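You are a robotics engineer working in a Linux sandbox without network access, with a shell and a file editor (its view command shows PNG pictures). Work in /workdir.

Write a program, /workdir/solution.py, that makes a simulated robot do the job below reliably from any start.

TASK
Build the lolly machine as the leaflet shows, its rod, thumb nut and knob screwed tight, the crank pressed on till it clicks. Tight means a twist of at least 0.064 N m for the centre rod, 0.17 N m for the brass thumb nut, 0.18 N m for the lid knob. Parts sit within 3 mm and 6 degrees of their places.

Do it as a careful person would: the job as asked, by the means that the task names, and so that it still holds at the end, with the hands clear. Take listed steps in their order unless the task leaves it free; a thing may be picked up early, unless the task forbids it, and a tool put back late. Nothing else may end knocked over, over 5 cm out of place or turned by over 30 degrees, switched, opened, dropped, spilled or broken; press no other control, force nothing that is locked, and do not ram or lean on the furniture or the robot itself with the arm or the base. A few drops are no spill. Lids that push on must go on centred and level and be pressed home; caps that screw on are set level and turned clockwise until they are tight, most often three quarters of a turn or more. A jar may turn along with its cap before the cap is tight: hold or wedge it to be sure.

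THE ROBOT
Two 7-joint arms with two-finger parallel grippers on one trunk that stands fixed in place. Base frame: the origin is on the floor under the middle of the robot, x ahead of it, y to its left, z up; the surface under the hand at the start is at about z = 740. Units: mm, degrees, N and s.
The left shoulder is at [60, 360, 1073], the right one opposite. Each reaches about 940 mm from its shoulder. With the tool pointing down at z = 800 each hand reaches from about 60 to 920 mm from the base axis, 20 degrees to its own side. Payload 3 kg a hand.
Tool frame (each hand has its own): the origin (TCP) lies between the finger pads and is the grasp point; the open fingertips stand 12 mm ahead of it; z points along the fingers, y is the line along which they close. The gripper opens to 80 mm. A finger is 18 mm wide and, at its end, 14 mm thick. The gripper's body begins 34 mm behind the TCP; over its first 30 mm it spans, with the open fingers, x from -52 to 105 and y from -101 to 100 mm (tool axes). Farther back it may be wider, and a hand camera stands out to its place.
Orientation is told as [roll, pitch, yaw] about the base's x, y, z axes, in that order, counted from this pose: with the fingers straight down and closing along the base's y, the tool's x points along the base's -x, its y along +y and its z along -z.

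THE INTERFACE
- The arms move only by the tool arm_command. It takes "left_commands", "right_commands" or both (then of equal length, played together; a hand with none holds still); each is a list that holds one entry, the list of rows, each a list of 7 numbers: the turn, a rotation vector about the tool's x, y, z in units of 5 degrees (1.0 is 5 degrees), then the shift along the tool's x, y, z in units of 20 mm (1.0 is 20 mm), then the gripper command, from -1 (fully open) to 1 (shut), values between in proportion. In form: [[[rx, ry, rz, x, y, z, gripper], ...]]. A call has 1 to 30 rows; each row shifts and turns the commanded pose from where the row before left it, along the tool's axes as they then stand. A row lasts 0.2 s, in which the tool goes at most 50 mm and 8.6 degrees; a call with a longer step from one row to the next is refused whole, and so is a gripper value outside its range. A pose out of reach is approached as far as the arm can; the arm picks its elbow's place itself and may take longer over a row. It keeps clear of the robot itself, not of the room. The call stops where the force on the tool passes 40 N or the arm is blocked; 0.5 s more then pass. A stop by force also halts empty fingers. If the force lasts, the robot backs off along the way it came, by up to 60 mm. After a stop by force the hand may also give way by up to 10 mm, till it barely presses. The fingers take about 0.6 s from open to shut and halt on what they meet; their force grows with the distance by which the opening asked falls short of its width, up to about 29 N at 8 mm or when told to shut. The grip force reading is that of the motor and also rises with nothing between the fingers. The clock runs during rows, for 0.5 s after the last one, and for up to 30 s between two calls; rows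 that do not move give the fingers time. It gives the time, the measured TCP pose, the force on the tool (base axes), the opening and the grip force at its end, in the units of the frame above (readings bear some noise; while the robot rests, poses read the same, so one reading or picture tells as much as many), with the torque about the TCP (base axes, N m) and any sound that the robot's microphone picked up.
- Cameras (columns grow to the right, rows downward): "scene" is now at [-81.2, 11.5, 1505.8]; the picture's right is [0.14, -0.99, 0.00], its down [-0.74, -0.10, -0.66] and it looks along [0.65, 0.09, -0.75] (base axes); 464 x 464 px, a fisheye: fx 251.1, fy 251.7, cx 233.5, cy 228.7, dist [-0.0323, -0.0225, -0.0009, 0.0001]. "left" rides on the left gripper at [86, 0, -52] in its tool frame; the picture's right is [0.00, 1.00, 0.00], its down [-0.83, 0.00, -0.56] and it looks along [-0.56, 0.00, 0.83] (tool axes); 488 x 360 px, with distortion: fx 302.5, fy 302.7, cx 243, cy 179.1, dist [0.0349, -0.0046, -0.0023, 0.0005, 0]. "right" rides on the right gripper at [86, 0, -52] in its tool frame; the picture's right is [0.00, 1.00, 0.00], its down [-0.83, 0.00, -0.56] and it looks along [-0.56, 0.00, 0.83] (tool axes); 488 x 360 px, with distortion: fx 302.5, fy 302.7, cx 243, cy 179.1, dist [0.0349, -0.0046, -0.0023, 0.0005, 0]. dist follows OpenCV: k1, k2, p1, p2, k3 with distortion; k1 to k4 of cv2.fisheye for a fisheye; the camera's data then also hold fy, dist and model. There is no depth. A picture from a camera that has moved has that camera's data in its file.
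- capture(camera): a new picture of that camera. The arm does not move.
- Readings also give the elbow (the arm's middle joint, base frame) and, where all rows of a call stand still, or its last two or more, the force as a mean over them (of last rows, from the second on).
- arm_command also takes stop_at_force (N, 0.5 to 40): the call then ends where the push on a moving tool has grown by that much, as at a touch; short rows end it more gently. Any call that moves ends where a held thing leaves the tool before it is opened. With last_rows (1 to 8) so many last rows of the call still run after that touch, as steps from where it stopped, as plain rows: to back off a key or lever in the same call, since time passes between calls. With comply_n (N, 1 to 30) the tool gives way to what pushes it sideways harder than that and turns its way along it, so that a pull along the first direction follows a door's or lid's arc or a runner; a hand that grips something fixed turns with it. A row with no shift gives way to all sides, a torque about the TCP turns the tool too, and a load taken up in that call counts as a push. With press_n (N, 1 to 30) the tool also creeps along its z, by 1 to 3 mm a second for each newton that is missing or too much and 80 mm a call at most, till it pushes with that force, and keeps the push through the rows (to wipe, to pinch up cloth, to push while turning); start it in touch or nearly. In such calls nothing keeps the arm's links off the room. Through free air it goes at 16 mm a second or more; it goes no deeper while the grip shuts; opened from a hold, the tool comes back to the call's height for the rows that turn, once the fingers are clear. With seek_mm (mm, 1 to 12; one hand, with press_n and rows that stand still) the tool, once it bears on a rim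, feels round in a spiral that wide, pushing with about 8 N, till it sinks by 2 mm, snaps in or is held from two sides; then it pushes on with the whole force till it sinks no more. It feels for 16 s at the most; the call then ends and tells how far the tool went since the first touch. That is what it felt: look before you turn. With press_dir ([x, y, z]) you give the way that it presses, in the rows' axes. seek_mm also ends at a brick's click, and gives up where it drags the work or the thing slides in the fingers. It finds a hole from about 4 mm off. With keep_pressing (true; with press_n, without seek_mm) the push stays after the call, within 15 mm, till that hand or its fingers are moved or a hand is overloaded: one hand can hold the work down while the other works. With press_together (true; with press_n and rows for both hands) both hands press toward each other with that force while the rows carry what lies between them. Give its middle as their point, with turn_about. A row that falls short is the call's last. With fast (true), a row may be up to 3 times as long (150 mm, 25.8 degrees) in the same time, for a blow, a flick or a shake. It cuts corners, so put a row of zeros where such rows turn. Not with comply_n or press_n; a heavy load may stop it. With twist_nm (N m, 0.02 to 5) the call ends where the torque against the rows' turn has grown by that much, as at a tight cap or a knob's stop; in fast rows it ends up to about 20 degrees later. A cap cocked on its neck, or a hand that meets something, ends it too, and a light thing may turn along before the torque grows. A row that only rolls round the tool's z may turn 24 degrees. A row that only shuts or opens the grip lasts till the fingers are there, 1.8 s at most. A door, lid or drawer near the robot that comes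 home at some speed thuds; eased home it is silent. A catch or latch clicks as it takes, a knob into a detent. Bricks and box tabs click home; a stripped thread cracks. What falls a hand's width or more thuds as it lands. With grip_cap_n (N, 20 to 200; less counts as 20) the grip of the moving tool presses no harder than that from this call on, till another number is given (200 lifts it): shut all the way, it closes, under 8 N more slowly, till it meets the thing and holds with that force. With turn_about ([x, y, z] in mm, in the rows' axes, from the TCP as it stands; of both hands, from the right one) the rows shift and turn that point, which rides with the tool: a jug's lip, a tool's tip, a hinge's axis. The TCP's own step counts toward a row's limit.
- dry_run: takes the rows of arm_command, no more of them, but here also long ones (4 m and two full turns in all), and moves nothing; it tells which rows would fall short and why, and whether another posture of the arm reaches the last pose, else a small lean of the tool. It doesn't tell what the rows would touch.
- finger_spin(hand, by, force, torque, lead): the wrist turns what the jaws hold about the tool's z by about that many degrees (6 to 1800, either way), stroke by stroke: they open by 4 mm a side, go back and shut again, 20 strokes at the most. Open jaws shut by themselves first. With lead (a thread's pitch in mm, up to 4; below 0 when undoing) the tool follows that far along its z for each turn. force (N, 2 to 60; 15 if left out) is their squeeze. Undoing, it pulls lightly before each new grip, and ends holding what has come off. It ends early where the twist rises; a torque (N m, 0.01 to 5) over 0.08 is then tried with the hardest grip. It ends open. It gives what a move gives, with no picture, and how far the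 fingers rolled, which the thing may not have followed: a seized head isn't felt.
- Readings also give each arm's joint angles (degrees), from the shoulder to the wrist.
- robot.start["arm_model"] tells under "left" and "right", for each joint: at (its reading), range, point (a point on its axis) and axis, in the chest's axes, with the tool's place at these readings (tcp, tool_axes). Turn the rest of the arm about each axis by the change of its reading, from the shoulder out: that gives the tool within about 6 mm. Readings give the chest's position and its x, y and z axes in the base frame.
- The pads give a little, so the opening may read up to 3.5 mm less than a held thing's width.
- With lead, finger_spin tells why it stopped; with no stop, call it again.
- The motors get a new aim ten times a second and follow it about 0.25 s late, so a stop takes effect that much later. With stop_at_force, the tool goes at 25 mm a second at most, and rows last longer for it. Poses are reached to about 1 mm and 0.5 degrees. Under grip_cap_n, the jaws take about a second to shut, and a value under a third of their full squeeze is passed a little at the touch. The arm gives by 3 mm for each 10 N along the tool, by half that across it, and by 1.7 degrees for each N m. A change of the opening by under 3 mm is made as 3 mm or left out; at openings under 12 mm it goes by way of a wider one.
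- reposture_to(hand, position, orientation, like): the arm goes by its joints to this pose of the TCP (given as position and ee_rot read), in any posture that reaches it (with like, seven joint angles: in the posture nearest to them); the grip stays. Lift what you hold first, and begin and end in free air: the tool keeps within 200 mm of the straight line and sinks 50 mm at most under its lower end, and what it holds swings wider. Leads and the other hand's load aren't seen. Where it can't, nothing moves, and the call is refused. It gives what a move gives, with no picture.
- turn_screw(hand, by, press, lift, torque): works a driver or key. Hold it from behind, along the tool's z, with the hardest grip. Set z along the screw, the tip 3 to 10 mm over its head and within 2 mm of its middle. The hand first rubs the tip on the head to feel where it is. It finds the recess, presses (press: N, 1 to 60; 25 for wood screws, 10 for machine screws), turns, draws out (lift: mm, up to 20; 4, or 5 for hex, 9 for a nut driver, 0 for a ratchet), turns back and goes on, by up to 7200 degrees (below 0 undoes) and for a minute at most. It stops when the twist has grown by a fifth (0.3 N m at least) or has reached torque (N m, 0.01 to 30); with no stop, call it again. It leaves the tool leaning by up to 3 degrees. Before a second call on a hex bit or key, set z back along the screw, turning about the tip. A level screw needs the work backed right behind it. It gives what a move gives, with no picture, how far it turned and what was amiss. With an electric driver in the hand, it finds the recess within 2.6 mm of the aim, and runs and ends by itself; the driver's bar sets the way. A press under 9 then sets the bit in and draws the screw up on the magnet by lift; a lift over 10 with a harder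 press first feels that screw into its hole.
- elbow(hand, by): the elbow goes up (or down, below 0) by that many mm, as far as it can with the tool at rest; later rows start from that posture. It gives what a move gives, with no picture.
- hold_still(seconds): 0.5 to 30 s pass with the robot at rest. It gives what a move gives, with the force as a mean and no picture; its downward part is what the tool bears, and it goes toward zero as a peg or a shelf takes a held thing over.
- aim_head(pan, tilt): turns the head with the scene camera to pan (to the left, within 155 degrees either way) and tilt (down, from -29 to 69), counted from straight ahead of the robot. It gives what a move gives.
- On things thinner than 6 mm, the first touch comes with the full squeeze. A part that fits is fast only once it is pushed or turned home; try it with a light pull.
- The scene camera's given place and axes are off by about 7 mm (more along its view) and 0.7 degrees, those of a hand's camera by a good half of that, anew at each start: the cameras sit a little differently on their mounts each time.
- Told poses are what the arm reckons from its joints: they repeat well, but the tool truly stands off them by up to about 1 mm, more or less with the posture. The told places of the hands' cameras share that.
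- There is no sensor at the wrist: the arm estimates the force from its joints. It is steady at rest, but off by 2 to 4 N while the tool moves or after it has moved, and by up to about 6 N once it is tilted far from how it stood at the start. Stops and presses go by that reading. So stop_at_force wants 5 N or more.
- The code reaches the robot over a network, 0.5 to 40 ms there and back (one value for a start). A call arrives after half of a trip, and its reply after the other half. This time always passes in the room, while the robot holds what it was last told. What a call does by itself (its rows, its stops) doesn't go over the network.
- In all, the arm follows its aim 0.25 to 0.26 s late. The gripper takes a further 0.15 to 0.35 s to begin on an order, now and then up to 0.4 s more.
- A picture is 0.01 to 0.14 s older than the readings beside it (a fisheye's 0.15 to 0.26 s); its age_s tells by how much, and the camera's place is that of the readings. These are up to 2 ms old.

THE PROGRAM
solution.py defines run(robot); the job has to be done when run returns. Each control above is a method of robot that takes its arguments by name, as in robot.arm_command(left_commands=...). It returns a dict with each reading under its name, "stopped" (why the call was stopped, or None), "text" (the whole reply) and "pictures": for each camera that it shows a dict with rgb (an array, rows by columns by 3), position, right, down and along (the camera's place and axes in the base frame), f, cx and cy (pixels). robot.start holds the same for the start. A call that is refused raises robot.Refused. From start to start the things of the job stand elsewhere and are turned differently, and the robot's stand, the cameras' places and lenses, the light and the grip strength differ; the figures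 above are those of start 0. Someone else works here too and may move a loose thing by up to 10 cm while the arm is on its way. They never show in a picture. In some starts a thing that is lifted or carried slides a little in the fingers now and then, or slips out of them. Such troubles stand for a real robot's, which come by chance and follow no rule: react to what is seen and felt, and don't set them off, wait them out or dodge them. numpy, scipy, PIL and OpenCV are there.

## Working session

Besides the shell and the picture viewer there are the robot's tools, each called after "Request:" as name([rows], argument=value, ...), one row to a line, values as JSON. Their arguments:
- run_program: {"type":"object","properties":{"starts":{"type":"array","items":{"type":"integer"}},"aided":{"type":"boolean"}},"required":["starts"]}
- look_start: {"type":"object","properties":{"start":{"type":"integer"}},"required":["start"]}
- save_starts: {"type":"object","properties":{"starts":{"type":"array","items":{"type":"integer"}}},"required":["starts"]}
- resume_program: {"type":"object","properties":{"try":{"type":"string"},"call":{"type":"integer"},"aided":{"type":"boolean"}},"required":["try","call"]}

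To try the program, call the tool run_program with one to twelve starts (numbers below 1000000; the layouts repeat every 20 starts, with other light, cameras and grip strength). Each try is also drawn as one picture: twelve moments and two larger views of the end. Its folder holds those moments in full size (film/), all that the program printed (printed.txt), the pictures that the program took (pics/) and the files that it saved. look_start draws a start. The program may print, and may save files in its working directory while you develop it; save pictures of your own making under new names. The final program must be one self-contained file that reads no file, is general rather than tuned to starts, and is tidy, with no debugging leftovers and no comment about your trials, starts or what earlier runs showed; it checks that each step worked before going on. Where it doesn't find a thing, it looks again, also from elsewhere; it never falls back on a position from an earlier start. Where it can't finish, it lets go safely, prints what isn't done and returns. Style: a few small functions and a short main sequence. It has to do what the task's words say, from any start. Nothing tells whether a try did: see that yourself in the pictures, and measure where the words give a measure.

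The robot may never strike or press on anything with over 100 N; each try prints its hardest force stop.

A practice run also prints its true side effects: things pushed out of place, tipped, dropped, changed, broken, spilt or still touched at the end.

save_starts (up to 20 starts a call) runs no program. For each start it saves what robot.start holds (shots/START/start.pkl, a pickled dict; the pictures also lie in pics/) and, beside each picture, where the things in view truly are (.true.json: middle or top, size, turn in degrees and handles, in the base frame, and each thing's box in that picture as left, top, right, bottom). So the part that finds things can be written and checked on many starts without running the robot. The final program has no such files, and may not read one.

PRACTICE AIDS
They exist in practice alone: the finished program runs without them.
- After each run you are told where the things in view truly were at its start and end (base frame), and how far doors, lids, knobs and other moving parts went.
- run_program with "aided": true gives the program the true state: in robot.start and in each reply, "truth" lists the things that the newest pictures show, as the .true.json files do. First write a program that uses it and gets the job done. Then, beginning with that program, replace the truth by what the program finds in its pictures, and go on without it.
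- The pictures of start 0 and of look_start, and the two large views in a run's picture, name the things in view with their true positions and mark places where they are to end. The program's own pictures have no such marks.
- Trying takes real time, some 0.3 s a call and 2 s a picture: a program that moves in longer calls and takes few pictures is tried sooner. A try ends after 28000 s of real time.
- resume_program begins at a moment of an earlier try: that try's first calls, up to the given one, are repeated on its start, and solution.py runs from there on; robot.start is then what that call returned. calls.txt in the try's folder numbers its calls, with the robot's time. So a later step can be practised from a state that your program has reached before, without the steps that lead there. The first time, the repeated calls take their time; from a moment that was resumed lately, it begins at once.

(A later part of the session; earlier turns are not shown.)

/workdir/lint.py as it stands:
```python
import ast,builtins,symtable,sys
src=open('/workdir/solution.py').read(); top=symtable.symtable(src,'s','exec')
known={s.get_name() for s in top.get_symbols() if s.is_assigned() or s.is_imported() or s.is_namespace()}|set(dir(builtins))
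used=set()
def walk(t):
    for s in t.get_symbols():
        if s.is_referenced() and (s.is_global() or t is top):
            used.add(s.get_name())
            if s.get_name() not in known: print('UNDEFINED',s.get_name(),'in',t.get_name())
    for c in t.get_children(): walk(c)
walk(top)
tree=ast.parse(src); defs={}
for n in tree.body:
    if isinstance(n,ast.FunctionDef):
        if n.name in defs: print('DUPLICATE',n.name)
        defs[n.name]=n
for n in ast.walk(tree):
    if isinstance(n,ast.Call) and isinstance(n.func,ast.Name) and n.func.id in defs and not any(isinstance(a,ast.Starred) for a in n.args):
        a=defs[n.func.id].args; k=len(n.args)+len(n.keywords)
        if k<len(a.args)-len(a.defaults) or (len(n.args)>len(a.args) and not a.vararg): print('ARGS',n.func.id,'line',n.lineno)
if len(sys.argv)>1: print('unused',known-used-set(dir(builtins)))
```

```bash
cd /workdir && ls && wc -l src/*
```

```text
__pycache__
ba0.py
build.sh
dbgs.py
dev
dimfit.py
ed.py
ev
final.py
geo.py
groups.py
layouts.py
lg
lint.py
lr
meas.py
mk.py
off.py
old
pics
runs
scene.py
shots
show.py
solution.py
src
start0
sv.py
tmp
tools.py
   95 src/a_head.py
  120 src/b_shape.py
  111 src/c_parts.py
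  173 src/d_view.py
   79 src/e_arm.py
  109 src/f_hand.py
  130 src/g_bench.py
  149 src/h_locate.py
  133 src/i_find.py
  154 src/j_plan.py
   93 src/k_handle.py
  287 src/l_build.py
   23 src/z_main.py
 1656 total
```

```bash
cd /workdir && cat build.sh final.py ev lr; cat dev/h.py; cat dev/m1.py
```

```text
#!/bin/bash
# build.sh dev/eN.py : dev build with harness
cd /workdir; cat src/[a-y]_*.py dev/h.py "$@" > solution.py; python3 -m py_compile solution.py
python3 lint.py
import glob,re,ast
s=''.join(open(f).read() for f in sorted(glob.glob('/workdir/src/[a-z]_*.py')))
s=''.join(l for l in s.splitlines(True) if not re.search(r'\bdebug\(',l))
ast.parse(s); open('/workdir/solution.py','w').write(s); print(len(s.splitlines()),'lines, longest',max(map(len,s.splitlines())))
#!/bin/bash
# events of all starts of a run
for d in /workdir/runs/$1*; do echo "== $(basename $d)"; grep -E "TROUBLE|NOW|SLID|FAILED|DONE|not ready|heard: (thud|crack)|out of reach|Error|passe|blocked${2:+|$2}" $d/log.txt | cut -c1-${3:-170}; tail -1 $d/log.txt | grep TRUTH | cut -c1-150; done
#!/bin/bash
# lr run from to [width]: log lines of a call range
awk -v a=$2 -v b=$3 '{n=substr($1,2)+0; if ($1 ~ /^\[[0-9]+$/) c=n; if (c>=a && c<=b) print}' $(ls -d /workdir/runs/$1* | tail -1)/log.txt | grep -v -e SAVED -e ' found ' | cut -c1-${4:-150}
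import pickle,time,os,glob
np.set_printoptions(suppress=True,precision=2,linewidth=200)
NAMES={'lolly machine body':'body','catch dish':'dish','chute plate':'chute','coin mechanism':'coin','crank handle':'crank','centre rod':'rod','feed bowl':'bowl','portion rotor':'rotor','rotor guard':'guard','globe seat':'seat','clear globe':'globe','globe top plate':'plate','brass thumb nut':'nut','domed lid':'lid','lid knob':'knob','timber parts holder':'holder','lolly machine leaflet':'leaflet'}
DEV=dict(n=0,calls=0,clock=0,truth={},log=open('log.txt','a',buffering=1))
def fmt(v): return str(round(float(v),2)) if isinstance(v,(float,np.floating)) else str(v)
def say(*a): print('[%d %.0fs]'%(DEV['calls'],DEV['clock']),*map(fmt,a),file=DEV['log'])
def debug(what,name,view,items,*info):
    tag=''
    if view is not None:
        DEV['n']+=1; tag='d%03d'%DEV['n']; os.makedirs('dbg',exist_ok=True)
        pickle.dump(dict(pic=dict(rgb=view.rgb,f=view.focal[0],fy=view.focal[1],cx=view.centre[0],cy=view.centre[1],dist=view.dist),camera=view.camera,items=items,what=what,
            blockers=[('finger' if s is FINGER else ([k for k in SHAPES if SHAPES[k] is s]+['body'])[0],p) for s,p in view.blockers],truth=dict(DEV['truth'])),open('dbg/'+tag+'.pkl','wb'))
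    say(what,name,tag,*info)
    if what=='TROUBLE':
        DEV['spy'].capture(camera='scene'); DEV['troubles']=DEV.get('troubles',0)+1
        for n in SHAPES:
            if ' '+n in name and n in DEV['truth']: t=DEV['truth'][n]; say('NOW',n,t['centre'],t['yaw'],t['tilt'],'@',t['call'])
        if DEV['troubles']>6: raise Stuck('dev limit')
class Spy:
    def __init__(s,robot): s.r=robot; s.start=robot.start; s.Refused=robot.Refused
    def __getattr__(s,k):
        def f(**a):
            rep=getattr(s.r,k)(**a); DEV['calls']+=1; DEV['clock']=rep.get('clock',DEV['clock'])
            for t in rep.get('truth') or []: DEV['truth'][NAMES.get(t['name'])]={**t,'call':DEV['calls']}
            extra=[l for l in rep['text'].split('\n') if not l.startswith(('left_','right_','chest','head','clock','left joints','right joints','stops so far'))]
            if extra and k!='capture': say('   >',k,' | '.join(extra).replace('the force on the tool changed by as much as was asked; the commanded pose now lies on the row\'s line, as far along as the tool got','TOUCH'))
            return rep
        return f
def true_pose(t):
    n=NAMES[t['name']]; c=t['centre']; b=shift(*c)@turn(z=t['yaw'])
    if n=='body': return on_table(*c[:2],t['yaw'])@shift(0,27)
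    if n=='chute': return shift(*c[:2],751.7)@turn(z=t['yaw'])@turn(x=16)@shift(0,9,-14)
    if n=='coin': return shift(*c[:2],770.5)@turn(z=t['yaw'])@turn(x=t['tilt']-90)@shift(0,10,-23)
    if n=='crank': return b@turn(x=14)@shift(0,11,0)
    if n=='rod': return shift(*c[:2],746)
    return on_table(*c[:2],t['yaw'])
def tell(bench,*names):
    for n in names:
        t=DEV['truth'].get(n)
        if t: say('TRUTH',n,carry(inv(bench.places['body']),t['centre']),'yaw',wrap(t['yaw']-yaw_of(bench.places['body'])),'tilt',t['tilt'],np.array(t['foot_top_z'])-740,'@',t['call'])
def begin(robot,state=None):
    robot=DEV['spy']=Spy(robot)
    if state:
        S=pickle.load(open(glob.glob('/workdir/runs/'+state.replace('#',os.getcwd().split('start')[-1]))[0],'rb')); robot.start={**S['start'],**{k:v for k,v in robot.start.items() if k not in('pictures','arm_model')}}; DEV['start']=S['start']
        bench=Bench(robot); bench.__dict__.update(S['bench']); DEV['calls']=S['calls']
        for h,d in zip(bench.hands,S['hands']): h.__dict__.update(d)
        return bench
    DEV['start']=robot.start; bench=Bench(robot)
    find_things(bench); save(bench,'survey')
    k=int(os.getcwd().split('start')[-1])%20
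    for n,t in pickle.load(open('/workdir/tmp/layouts.pkl','rb'))[k].items():
        e=as_six(inv(true_pose(t))@bench.places[n])
        if np.linalg.norm(e[:3])>2.5 or n in KEYED and abs(e[5])>3: say('SURVEY OFF',n,e)
    return bench
def save(bench,tag):
    bench.hands[0].call('hold_still',seconds=0.5)
    pickle.dump(dict(start=DEV['start'],bench={k:v for k,v in bench.__dict__.items() if k!='hands'},calls=DEV['calls'],hands=[{k:h.__dict__[k] for k in('mount','opening','load','held','origin')} for h in bench.hands]),open(tag+'.pkl','wb'))
    say('SAVED',tag)
def snap(hand,what='snap',items=()):
    debug(what,'',hand.look(),list(items))

def run(robot):
    bench=begin(robot,STATE)
    try:
        if not STATE or 'survey' in STATE: persist(bench,place_body,'body'); tell(bench,'body'); save(bench,'body')
        for name in SEATS:
            if name not in bench.built: persist(bench,install,name); tell(bench,'body',name); save(bench,name)
        for h in bench.hands: bench.park(h)
        say('DONE')
    except Exception as t:
        import traceback
        say('FAILED',t if isinstance(t,(Trouble,Stuck)) else traceback.format_exc()); save(bench,'trouble')
        for h in bench.hands: snap(h)
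        bench.hands[0].robot.capture(camera='scene'); tell(bench,[n for n in SEATS if n not in bench.built][0])
    robot.aim_head(pan=120,tilt=-20)
STATE=None
```

```bash
cd /workdir && cat src/a_head.py src/b_shape.py src/c_parts.py
```

```text
"""Builds the lolly machine with two arms.

Poses are 4x4 matrices in the base frame, in mm. Parts are found by colour, then measured by fitting the
edges of their models to hand-camera pictures: on the table before each grip, in the fingers before each
insertion, and in the machine afterwards.
"""
import collections
import contextlib
import copy
import functools
import itertools

import cv2
import numpy as np
from scipy.spatial import ConvexHull
from scipy.spatial.transform import Rotation, Slerp

TABLE = 740.0
UP = np.array([0.0, 0.0, 1.0])
DOWN = np.diag([-1.0, 1.0, -1.0, 1.0])


# ---------------------------------------------------------------- poses

def unit(v):
    return v / np.maximum(np.linalg.norm(v, axis=-1, keepdims=True), 1e-9)


def shift(x=0.0, y=0.0, z=0.0):
    pose = np.eye(4)
    pose[:3, 3] = x, y, z
    return pose


def turn(x=0.0, y=0.0, z=0.0):
    """The turn by a rotation vector in degrees."""
    pose = np.eye(4)
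    pose[:3, :3] = cv2.Rodrigues(np.radians([x, y, z]))[0]
    return pose


def nudge(six):
    return shift(*six[:3]) @ turn(*six[3:])


def as_six(pose):
    return np.r_[pose[:3, 3], Rotation.from_matrix(pose[:3, :3]).as_rotvec(degrees=True)]


def inv(pose):
    return np.linalg.inv(pose)


def carry(pose, points):
    return np.asarray(points, float) @ pose[:3, :3].T + pose[:3, 3]


def yaw_of(pose):
    return np.degrees(np.arctan2(pose[1, 0], pose[0, 0]))


def wrap(angle):
    return (angle + 180) % 360 - 180


def on_table(x, y, yaw=0.0):
    return shift(x, y, TABLE) @ turn(z=yaw)


def tool(x=0.0, y=0.0, z=0.0, yaw=0.0, tilt=0.0):
    """A tool pose. At yaw 0 the camera is on the -x side; a positive tilt brings it up over the fingers."""
    return shift(x, y, z) @ turn(z=yaw) @ turn(y=tilt) @ DOWN


def between(poses, marks, wanted):
    """Interpolates poses that stand at rising marks."""
    poses = np.array(poses)
    result = np.tile(np.eye(4), (len(wanted), 1, 1))
    result[:, :3, :3] = Slerp(marks, Rotation.from_matrix(poses[:, :3, :3]))(np.minimum(wanted, marks[-1])).as_matrix()
    result[:, :3, 3] = np.transpose([np.interp(wanted, marks, column) for column in poses[:, :3, 3].T])
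    return result


def grid(*steps):
    """All nudges made of the given lists of three shifts and three turns."""
    six = np.array(list(itertools.product(*steps, *[[0.0]] * (6 - len(steps)))))
    poses = np.tile(np.eye(4), (len(six), 1, 1))
    poses[:, :3, 3], poses[:, :3, :3] = six[:, :3], Rotation.from_rotvec(six[:, 3:], degrees=True).as_matrix()
    return poses


def span(half, step):
    return np.arange(-half, half + step / 2, step)


# ---------------------------------------------------------------- solid models

def lathe(*profile, sides=36):
    """A solid of revolution, as rings of vertices; the (radius, height) profile runs counter-clockwise."""
    angles = (np.arange(sides) + 0.5) * 2 * np.pi / sides
    return np.array([np.c_[r * np.cos(angles), r * np.sin(angles), np.full(sides, z)] for r, z in profile])


def loft(*levels):
    """A solid through (outline, height) levels, from the bottom up; outlines run counter-clockwise."""
    rings = [np.c_[outline, np.full(len(outline), z)] for outline, z in levels]
    bottom, top = (np.broadcast_to(0.8 * ring[0] + 0.2 * ring.mean(0), ring.shape) for ring in (rings[0], rings[-1]))
    return np.array([bottom, *rings, top])


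def rectangle(x0, x1, y0, y1):
    return np.array([(x0, y0), (x1, y0), (x1, y1), (x0, y1)], float)


def box(x0, x1, y0, y1, z0, z1):
    return loft((rectangle(x0, x1, y0, y1), z0), (rectangle(x0, x1, y0, y1), z1))


def squircle(half, power=4.0, sides=40):
    angles = (np.arange(sides) + 0.5) * 2 * np.pi / sides
    rays = np.c_[np.cos(angles), np.sin(angles)]
    return half * rays / (np.abs(rays) ** power).sum(1, keepdims=True) ** (1 / power)


def mirrored(solid):
    return [solid, solid[:, ::-1] * (-1, 1, 1)]


class Shape:
    """A union of solids: its triangles, and points along its edges with the normals of both faces."""

    def __init__(self, *solids, rounding=0.0, spacing=2.0, dark=False):
        self.solids, self.dark, edges, triangles = solids, dark, [], []
        for rings in solids:
            following = np.roll(rings, -1, 1)
            a, b, c, d = rings[:-1], following[:-1], following[1:], rings[1:]
            normal = unit(np.cross(c - a, d - b))
            first = 0 if np.allclose(rings[0], rings[-1]) else 1
            edges += [np.stack([a, b, normal, np.roll(normal, 1, 0)], -2)[first:].reshape(-1, 4, 3),
                      np.stack([a, d, normal, np.roll(normal, 1, 1)], -2).reshape(-1, 4, 3)]
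            triangles += [np.stack(corners, -2).reshape(-1, 3, 3) for corners in ((a, b, c), (a, c, d))]
        edges, triangles = np.concatenate(edges), np.concatenate(triangles)
        area = np.linalg.norm(np.cross(triangles[:, 1] - triangles[:, 0], triangles[:, 2] - triangles[:, 0]), axis=1)
        self.triangles = triangles[area > 1e-6]
        length = np.linalg.norm(edges[:, 1] - edges[:, 0], axis=1)
        flat = (edges[:, 2] * edges[:, 3]).sum(1)
        count = np.where((length > 1e-6) & (flat < 0.9999), np.maximum(np.round(length / spacing), 1), 0).astype(int)
        which = np.repeat(np.arange(len(edges)), count)
        along = (np.arange(len(which)) - np.repeat(np.cumsum(count) - count, count) + 0.5) / count[which]
        run = edges[which, 1] - edges[which, 0]
        self.points, self.tangents = edges[which, 0] + run * along[:, None], unit(run)
        self.normals, self.sharp, self.rounding = edges[which, 2:], flat[which] < 0.88, rounding
        self.corners = self.normals.sum(1) / np.maximum(1 + flat[which, None], 0.5)
        vertices = self.triangles.reshape(-1, 3)
        self.hull = vertices[ConvexHull(vertices).vertices]
        self.middle = (self.points.min(0) + self.points.max(0)) / 2
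        self.radius = np.linalg.norm(self.points - self.middle, axis=1).max()

    def scatter(self, count, up=None):
        """Points strewn over the surface, or over the faces that are turned up."""
        a, b, c = np.moveaxis(self.triangles, 1, 0)
        normals, random = np.cross(b - a, c - a), np.random.default_rng(0)
        area = np.linalg.norm(normals, axis=1) * (1 if up is None else np.maximum(unit(normals) @ up, 0) ** 2)
        return (random.dirichlet((1, 1, 1), (count, 1)) @ random.choice(self.triangles, count, p=area / area.sum()))[:, 0]

    def spread_points(self):
        """A few points that cover the shape evenly."""
        chosen = self.points[:1]
        for _ in range(int(8 + self.radius / 3)):
            chosen = np.r_[chosen, [self.points[np.linalg.norm(self.points[:, None] - chosen, axis=2).min(1).argmax()]]]
        return chosen

    def outline(self, pose):
        """The creases and contours that face the origin: their points, tangents, and points just off them."""
        sight = unit(inv(pose)[:3, 3] - self.points)
        facing = np.einsum('nij,nj->ni', self.normals, sight) > 0.02
        contour = facing[:, 0] != facing[:, 1]
        seen = contour | (facing[:, 0] & self.sharp)
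        points, tangents, corners = self.points[seen], self.tangents[seen], self.corners[seen]
        aside = unit(np.cross(sight[seen], tangents))
        jut = (corners * aside).sum(1, keepdims=True) * contour[seen, None]
        return points - self.rounding * (jut - np.sign(jut)) * aside, tangents, points + 0.2 * corners


def hidden(points, blockers):
    """Which points lie behind one of the (shape, pose) blockers, seen from the origin."""
    result, directions = np.zeros(len(points), bool), unit(points)
    for shape, pose in blockers:
        near = ~result & (np.linalg.norm(np.cross(directions, carry(pose, shape.middle)), axis=1) < shape.radius + 1)
        if near.any():
            a, b, c = np.moveaxis(carry(pose, shape.triangles), 1, 0).astype(np.float32)
            normal = np.cross(b - a, c - a)
            depth = (normal * a).sum(1)
            a, b, c, normal, depth = (v[depth < 0] for v in (a, b, c, normal, depth))
            rays = points[near].astype(np.float32)
            covered = rays @ normal.T < depth
            for p, q in ((a, b), (b, c), (c, a)):
                covered &= rays @ np.cross(p, q).T <= 0
            result[near] = covered.any(1)
    return result


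class Wire:
    """Straight edges that hide nothing and show from any side."""
    middle, radius, dark = np.zeros(3), -1.0, False

    def __init__(self, *lines):
        self.points = np.concatenate([np.linspace(a, b, 12) for a, b in lines])
        self.tangents = np.repeat(unit(np.diff(lines, axis=1))[:, 0], 12, 0)

    def outline(self, _pose):
        return self.points, self.tangents, self.points


# ---------------------------------------------------------------- the kit
# Each part has its own frame as it sits in the machine: z up from its underside, the front toward -y.

def ring(*profile):
    return lathe(*profile, profile[0])


def forward(solid, height=0.0):
    """Lays a solid of revolution so that its axis points to the front."""
    return carry(shift(z=height) @ turn(x=90), solid)


def body_solids():
    half = [(23, -111), (28, -109), (32.3, -105), (57.3, -50.5), (57.3, 47.5), (54.3, 54.5), (47.3, 57.5)]
    foot = np.array(half + [(-x, y) for x, y in half[::-1]])
    rail = np.array([(29.8, -59.2), (29.8, -50.5), (25.8, -50.5), (25.8, -56.3), (21, -56.3), (21, -59.2)])
    return [loft((foot, 0), (foot, 7.7)),
            loft((squircle(51), 7.7), (squircle(43.2), 24.5), (squircle(39.8), 93), (squircle(33), 105)),
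            box(-29.8, 29.8, -50.5, -38, 7.7, 81.8), box(-29.8, 29.8, -59.2, -50.5, 7.7, 26.5),
            *mirrored(loft((rail, 26.5), (rail, 81.8))),
            carry(shift(y=-86.3), ring((17.3, 7.7), (19.8, 7.7), (19.8, 13.4), (17.3, 13.4))),
            lathe((2.9, 105), (2.9, 116.4), (0, 116.4), sides=16)]


def globe_profile():
    angles = np.linspace(-1, 1, 13) * np.arccos(0.6)
    return [(30, 0), *zip(50 * np.cos(angles), 50 + 50 * np.sin(angles)), (30, 100), (27.1, 100), (27.1, 91)]


def holder_solids():
    slot = [box(-29.8, 29.8, 5, 12.8, 7, 28), *mirrored(box(25.9, 29.8, -4.5, 5, 7, 28))]
    return [box(-120, 70, -24.8, 24.8, 0, 7.3), box(70, 120, -30, 30, 0, 35),
            *(solid + (x, 0, 0) for x in (-80, 10) for solid in slot)]


SHAPES = {
    'leaflet': Shape(loft((rectangle(-210, 210, -96, 96), 0), (rectangle(-210, 210, 50, 60), 265)), spacing=8),
    'holder': Shape(*holder_solids(), spacing=4),
    'body': Shape(*body_solids()),
    'dish': Shape(lathe((0, 0), (16, 0), (17, 10), (21, 17.4), (20, 17.4), (16, 10), (14.7, 1.9), (0, 1.9))),
    'chute': Shape(box(-25, 25, -2.3, 2.3, 0, 28), box(-13.9, 13.9, -19.5, -2.3, 22, 24),
                   *mirrored(box(11, 13.9, -19.5, -2.3, 5.6, 22)), rounding=0.5),
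    'coin': Shape(box(-25, 25, -2.5, 2.5, 0, 46),
                  forward(lathe((14, 2.5), (14, 13.5), (4, 13.5), (4, 20.9), (0, 20.9)), 18), rounding=0.5),
    'crank': Shape(box(-19.4, 19.4, -22, -10.4, -4.5, 4.5),
                   forward(lathe((4, 10.4), (4, 0), (8.1, 0), (8.1, 10.4), (0, 10.4))), rounding=1.6),
    'rod': Shape(lathe((0, 0), (6, 0), (6, 126), (3.7, 126), (3.7, 184), (0, 184), sides=20)),
    'bowl': Shape(ring((6.6, 0), (32.4, 0), (32.4, 32.5), (29, 32.5), (29, 4), (6.6, 4))),
    'rotor': Shape(ring((6.6, 0), (27.4, 0), (27.4, 10), (10.9, 10), (10.9, 20), (6.6, 20))),
    'guard': Shape(ring((6.6, 0), (27.4, 0), (27.4, 2.6), (10.9, 2.6), (10.9, 16.8), (6.6, 16.8))),
    'seat': Shape(ring((25.3, 0), (28.5, 0), (28.5, 5.5), (34, 5.5), (34, 15.5), (30.7, 15.5), (30.7, 9.2), (25.3, 9.2)), dark=True),
    'globe': Shape(lathe(*globe_profile())),
    'plate': Shape(ring((4.8, 0), (25.5, 0), (25.5, 6.2), (29.9, 6.2), (29.9, 8.9), (10.9, 8.9), (10.9, 16.9), (4.8, 16.9))),
    'nut': Shape(ring((4.2, 0), (11.7, 0), (11.7, 14.2), (4.2, 14.2))),
    'lid': Shape(ring((4.8, 0), (34, 0), (34, 11), (33.2, 16.5), (31, 21.3), (25, 26.2), (15, 30.1), (4.8, 32.2))),
    'knob': Shape(lathe((0, 0), (9.6, 0), (9.6, 6), (13.9, 6), (13.9, 18.9), (11.8, 21), (0, 21)), spacing=1, dark=True),
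}
BARE, RED, BLUE, YELLOW, BLACK, WOOD, GREY, UNSEEN = range(8)
COLOURS = dict.fromkeys(SHAPES, GREY) | {'holder': WOOD, 'body': RED, 'bowl': RED, 'lid': RED, 'guard': BLUE, 'coin': YELLOW,
                                         'rotor': YELLOW, 'nut': YELLOW, 'seat': BLACK, 'knob': BLACK}
FINGER = Shape(box(-9.3, 9.6, -0.2, 15.5, -6.8, 10.5),
               loft(*[(rectangle(-11.5, 11.5, 10, 29), z) for z in (-37, -22)], (rectangle(-9.5, 9.5, 7, 17), -6)), spacing=20)


def pad_edges(width):
    """The straight edges of both finger pads, in the tool frame."""
    lines = np.array([((9, 1.5, 9.4), (9, 8, 9.4)), ((9, 9.35, 8.4), (9, 9.43, -4.6)),
                      ((7.5, 7.97, -6.13), (-6, 7.97, -6.13)), ((-7.56, 1.5, -6.13), (-7.56, 7, -6.13))]) + (0, width / 2, 0)
    return Wire(*lines, *lines * (1, -1, 1))


SEATS = {'dish': shift(0, -86.3, 7.7), 'chute': shift(0, -53.3, 26.2), 'coin': shift(0, -53.3, 54.1),
         'crank': shift(0, -66.8, 71.7), 'rod': shift(z=105), 'bowl': shift(z=105), 'rotor': shift(z=109),
         'guard': shift(z=129), 'seat': shift(z=132.8), 'globe': shift(z=141.9), 'plate': shift(z=235.8),
         'nut': shift(z=252.8), 'lid': shift(z=239.8), 'knob': shift(z=272)}
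SLOTS = {'coin': shift(10, 2.2, 7.6) @ turn(x=2), 'rod': shift(95, 0, 6)}
REVERSIBLE = ('crank', 'globe', 'nut')
KEYED = ('leaflet', 'holder', 'body', 'chute', 'coin', 'crank')

# How a part may be held to fit it: the tool's pose in the part's frame, and the width between the pads.
Grip = collections.namedtuple('Grip', 'pose width')
GRIPS = {
    'body': [Grip(tool(z=119, yaw=yaw), 6) for yaw in (0, 180, 20, -20, 160, 200)],
    'dish': [Grip(tool(z=19, yaw=90, tilt=-22), 42)],
    'chute': [Grip(tool(0, 0, *pose), 50) for pose in ((27, 90, 0), (27, 90, 14), (28.5, -90, 20))],
    'coin': [Grip(tool(z=46.5), 5)],
    'crank': [Grip(tool(0, -16.5, 0, yaw, tilt) @ shift(z=-9), 40) for yaw, tilt in ((90, 0), (-90, 20))],
    'rod': [Grip(tool(z=166), 7.5)],
    'bowl': [Grip(tool(0, y, 28, tilt=45) @ shift(z=-5), 3.5) for y in (-30.2, 30.2)],
    'rotor': [Grip(tool(z=23.5, tilt=45) @ shift(z=-3), 22)],
    'guard': [Grip(tool(z=17, tilt=45) @ shift(z=-3), 22)],
    'seat': [Grip(tool(0, y, 22.5, tilt=45) @ shift(z=-3), 3) for y in (-32.2, 32.2)],
    'globe': [Grip(tool(z=102, tilt=tilt) @ shift(z=-3), 60) for tilt in (40, -40)],
    'plate': [Grip(tool(z=z, tilt=tilt), 22) for z, tilt in ((22.5, 0), (24.5, -25), (24.5, 25))],
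    'nut': [Grip(tool(z=14.5), 23)],
    'lid': [Grip(tool(z=z, tilt=tilt), 68) for z, tilt in ((15, 0), (16.5, -15), (16.5, 15))],
    'knob': [Grip(tool(z=17), 28)],
}


@functools.cache
def machine_shape(*parts):
    return Shape(*SHAPES['body'].solids, *(carry(SEATS[name], solid) for name in parts for solid in SHAPES[name].solids))


# The room that the larger things take, as boxes (x, y, half width, half depth, top) in their frames.
BOXES = {'body': [(0, -4, 58, 62, 8), (0, -76, 48, 10, 8), (0, -98, 38, 13, 14), (0, 0, 45, 45, 117), (0, -52, 30, 8, 82)],
         'holder': [(0, 0, 120, 30, 35)],
         'leaflet': [(0, -72, 212, 26, 95), (0, -22, 212, 26, 180), (0, 50, 212, 50, 268)]}
```

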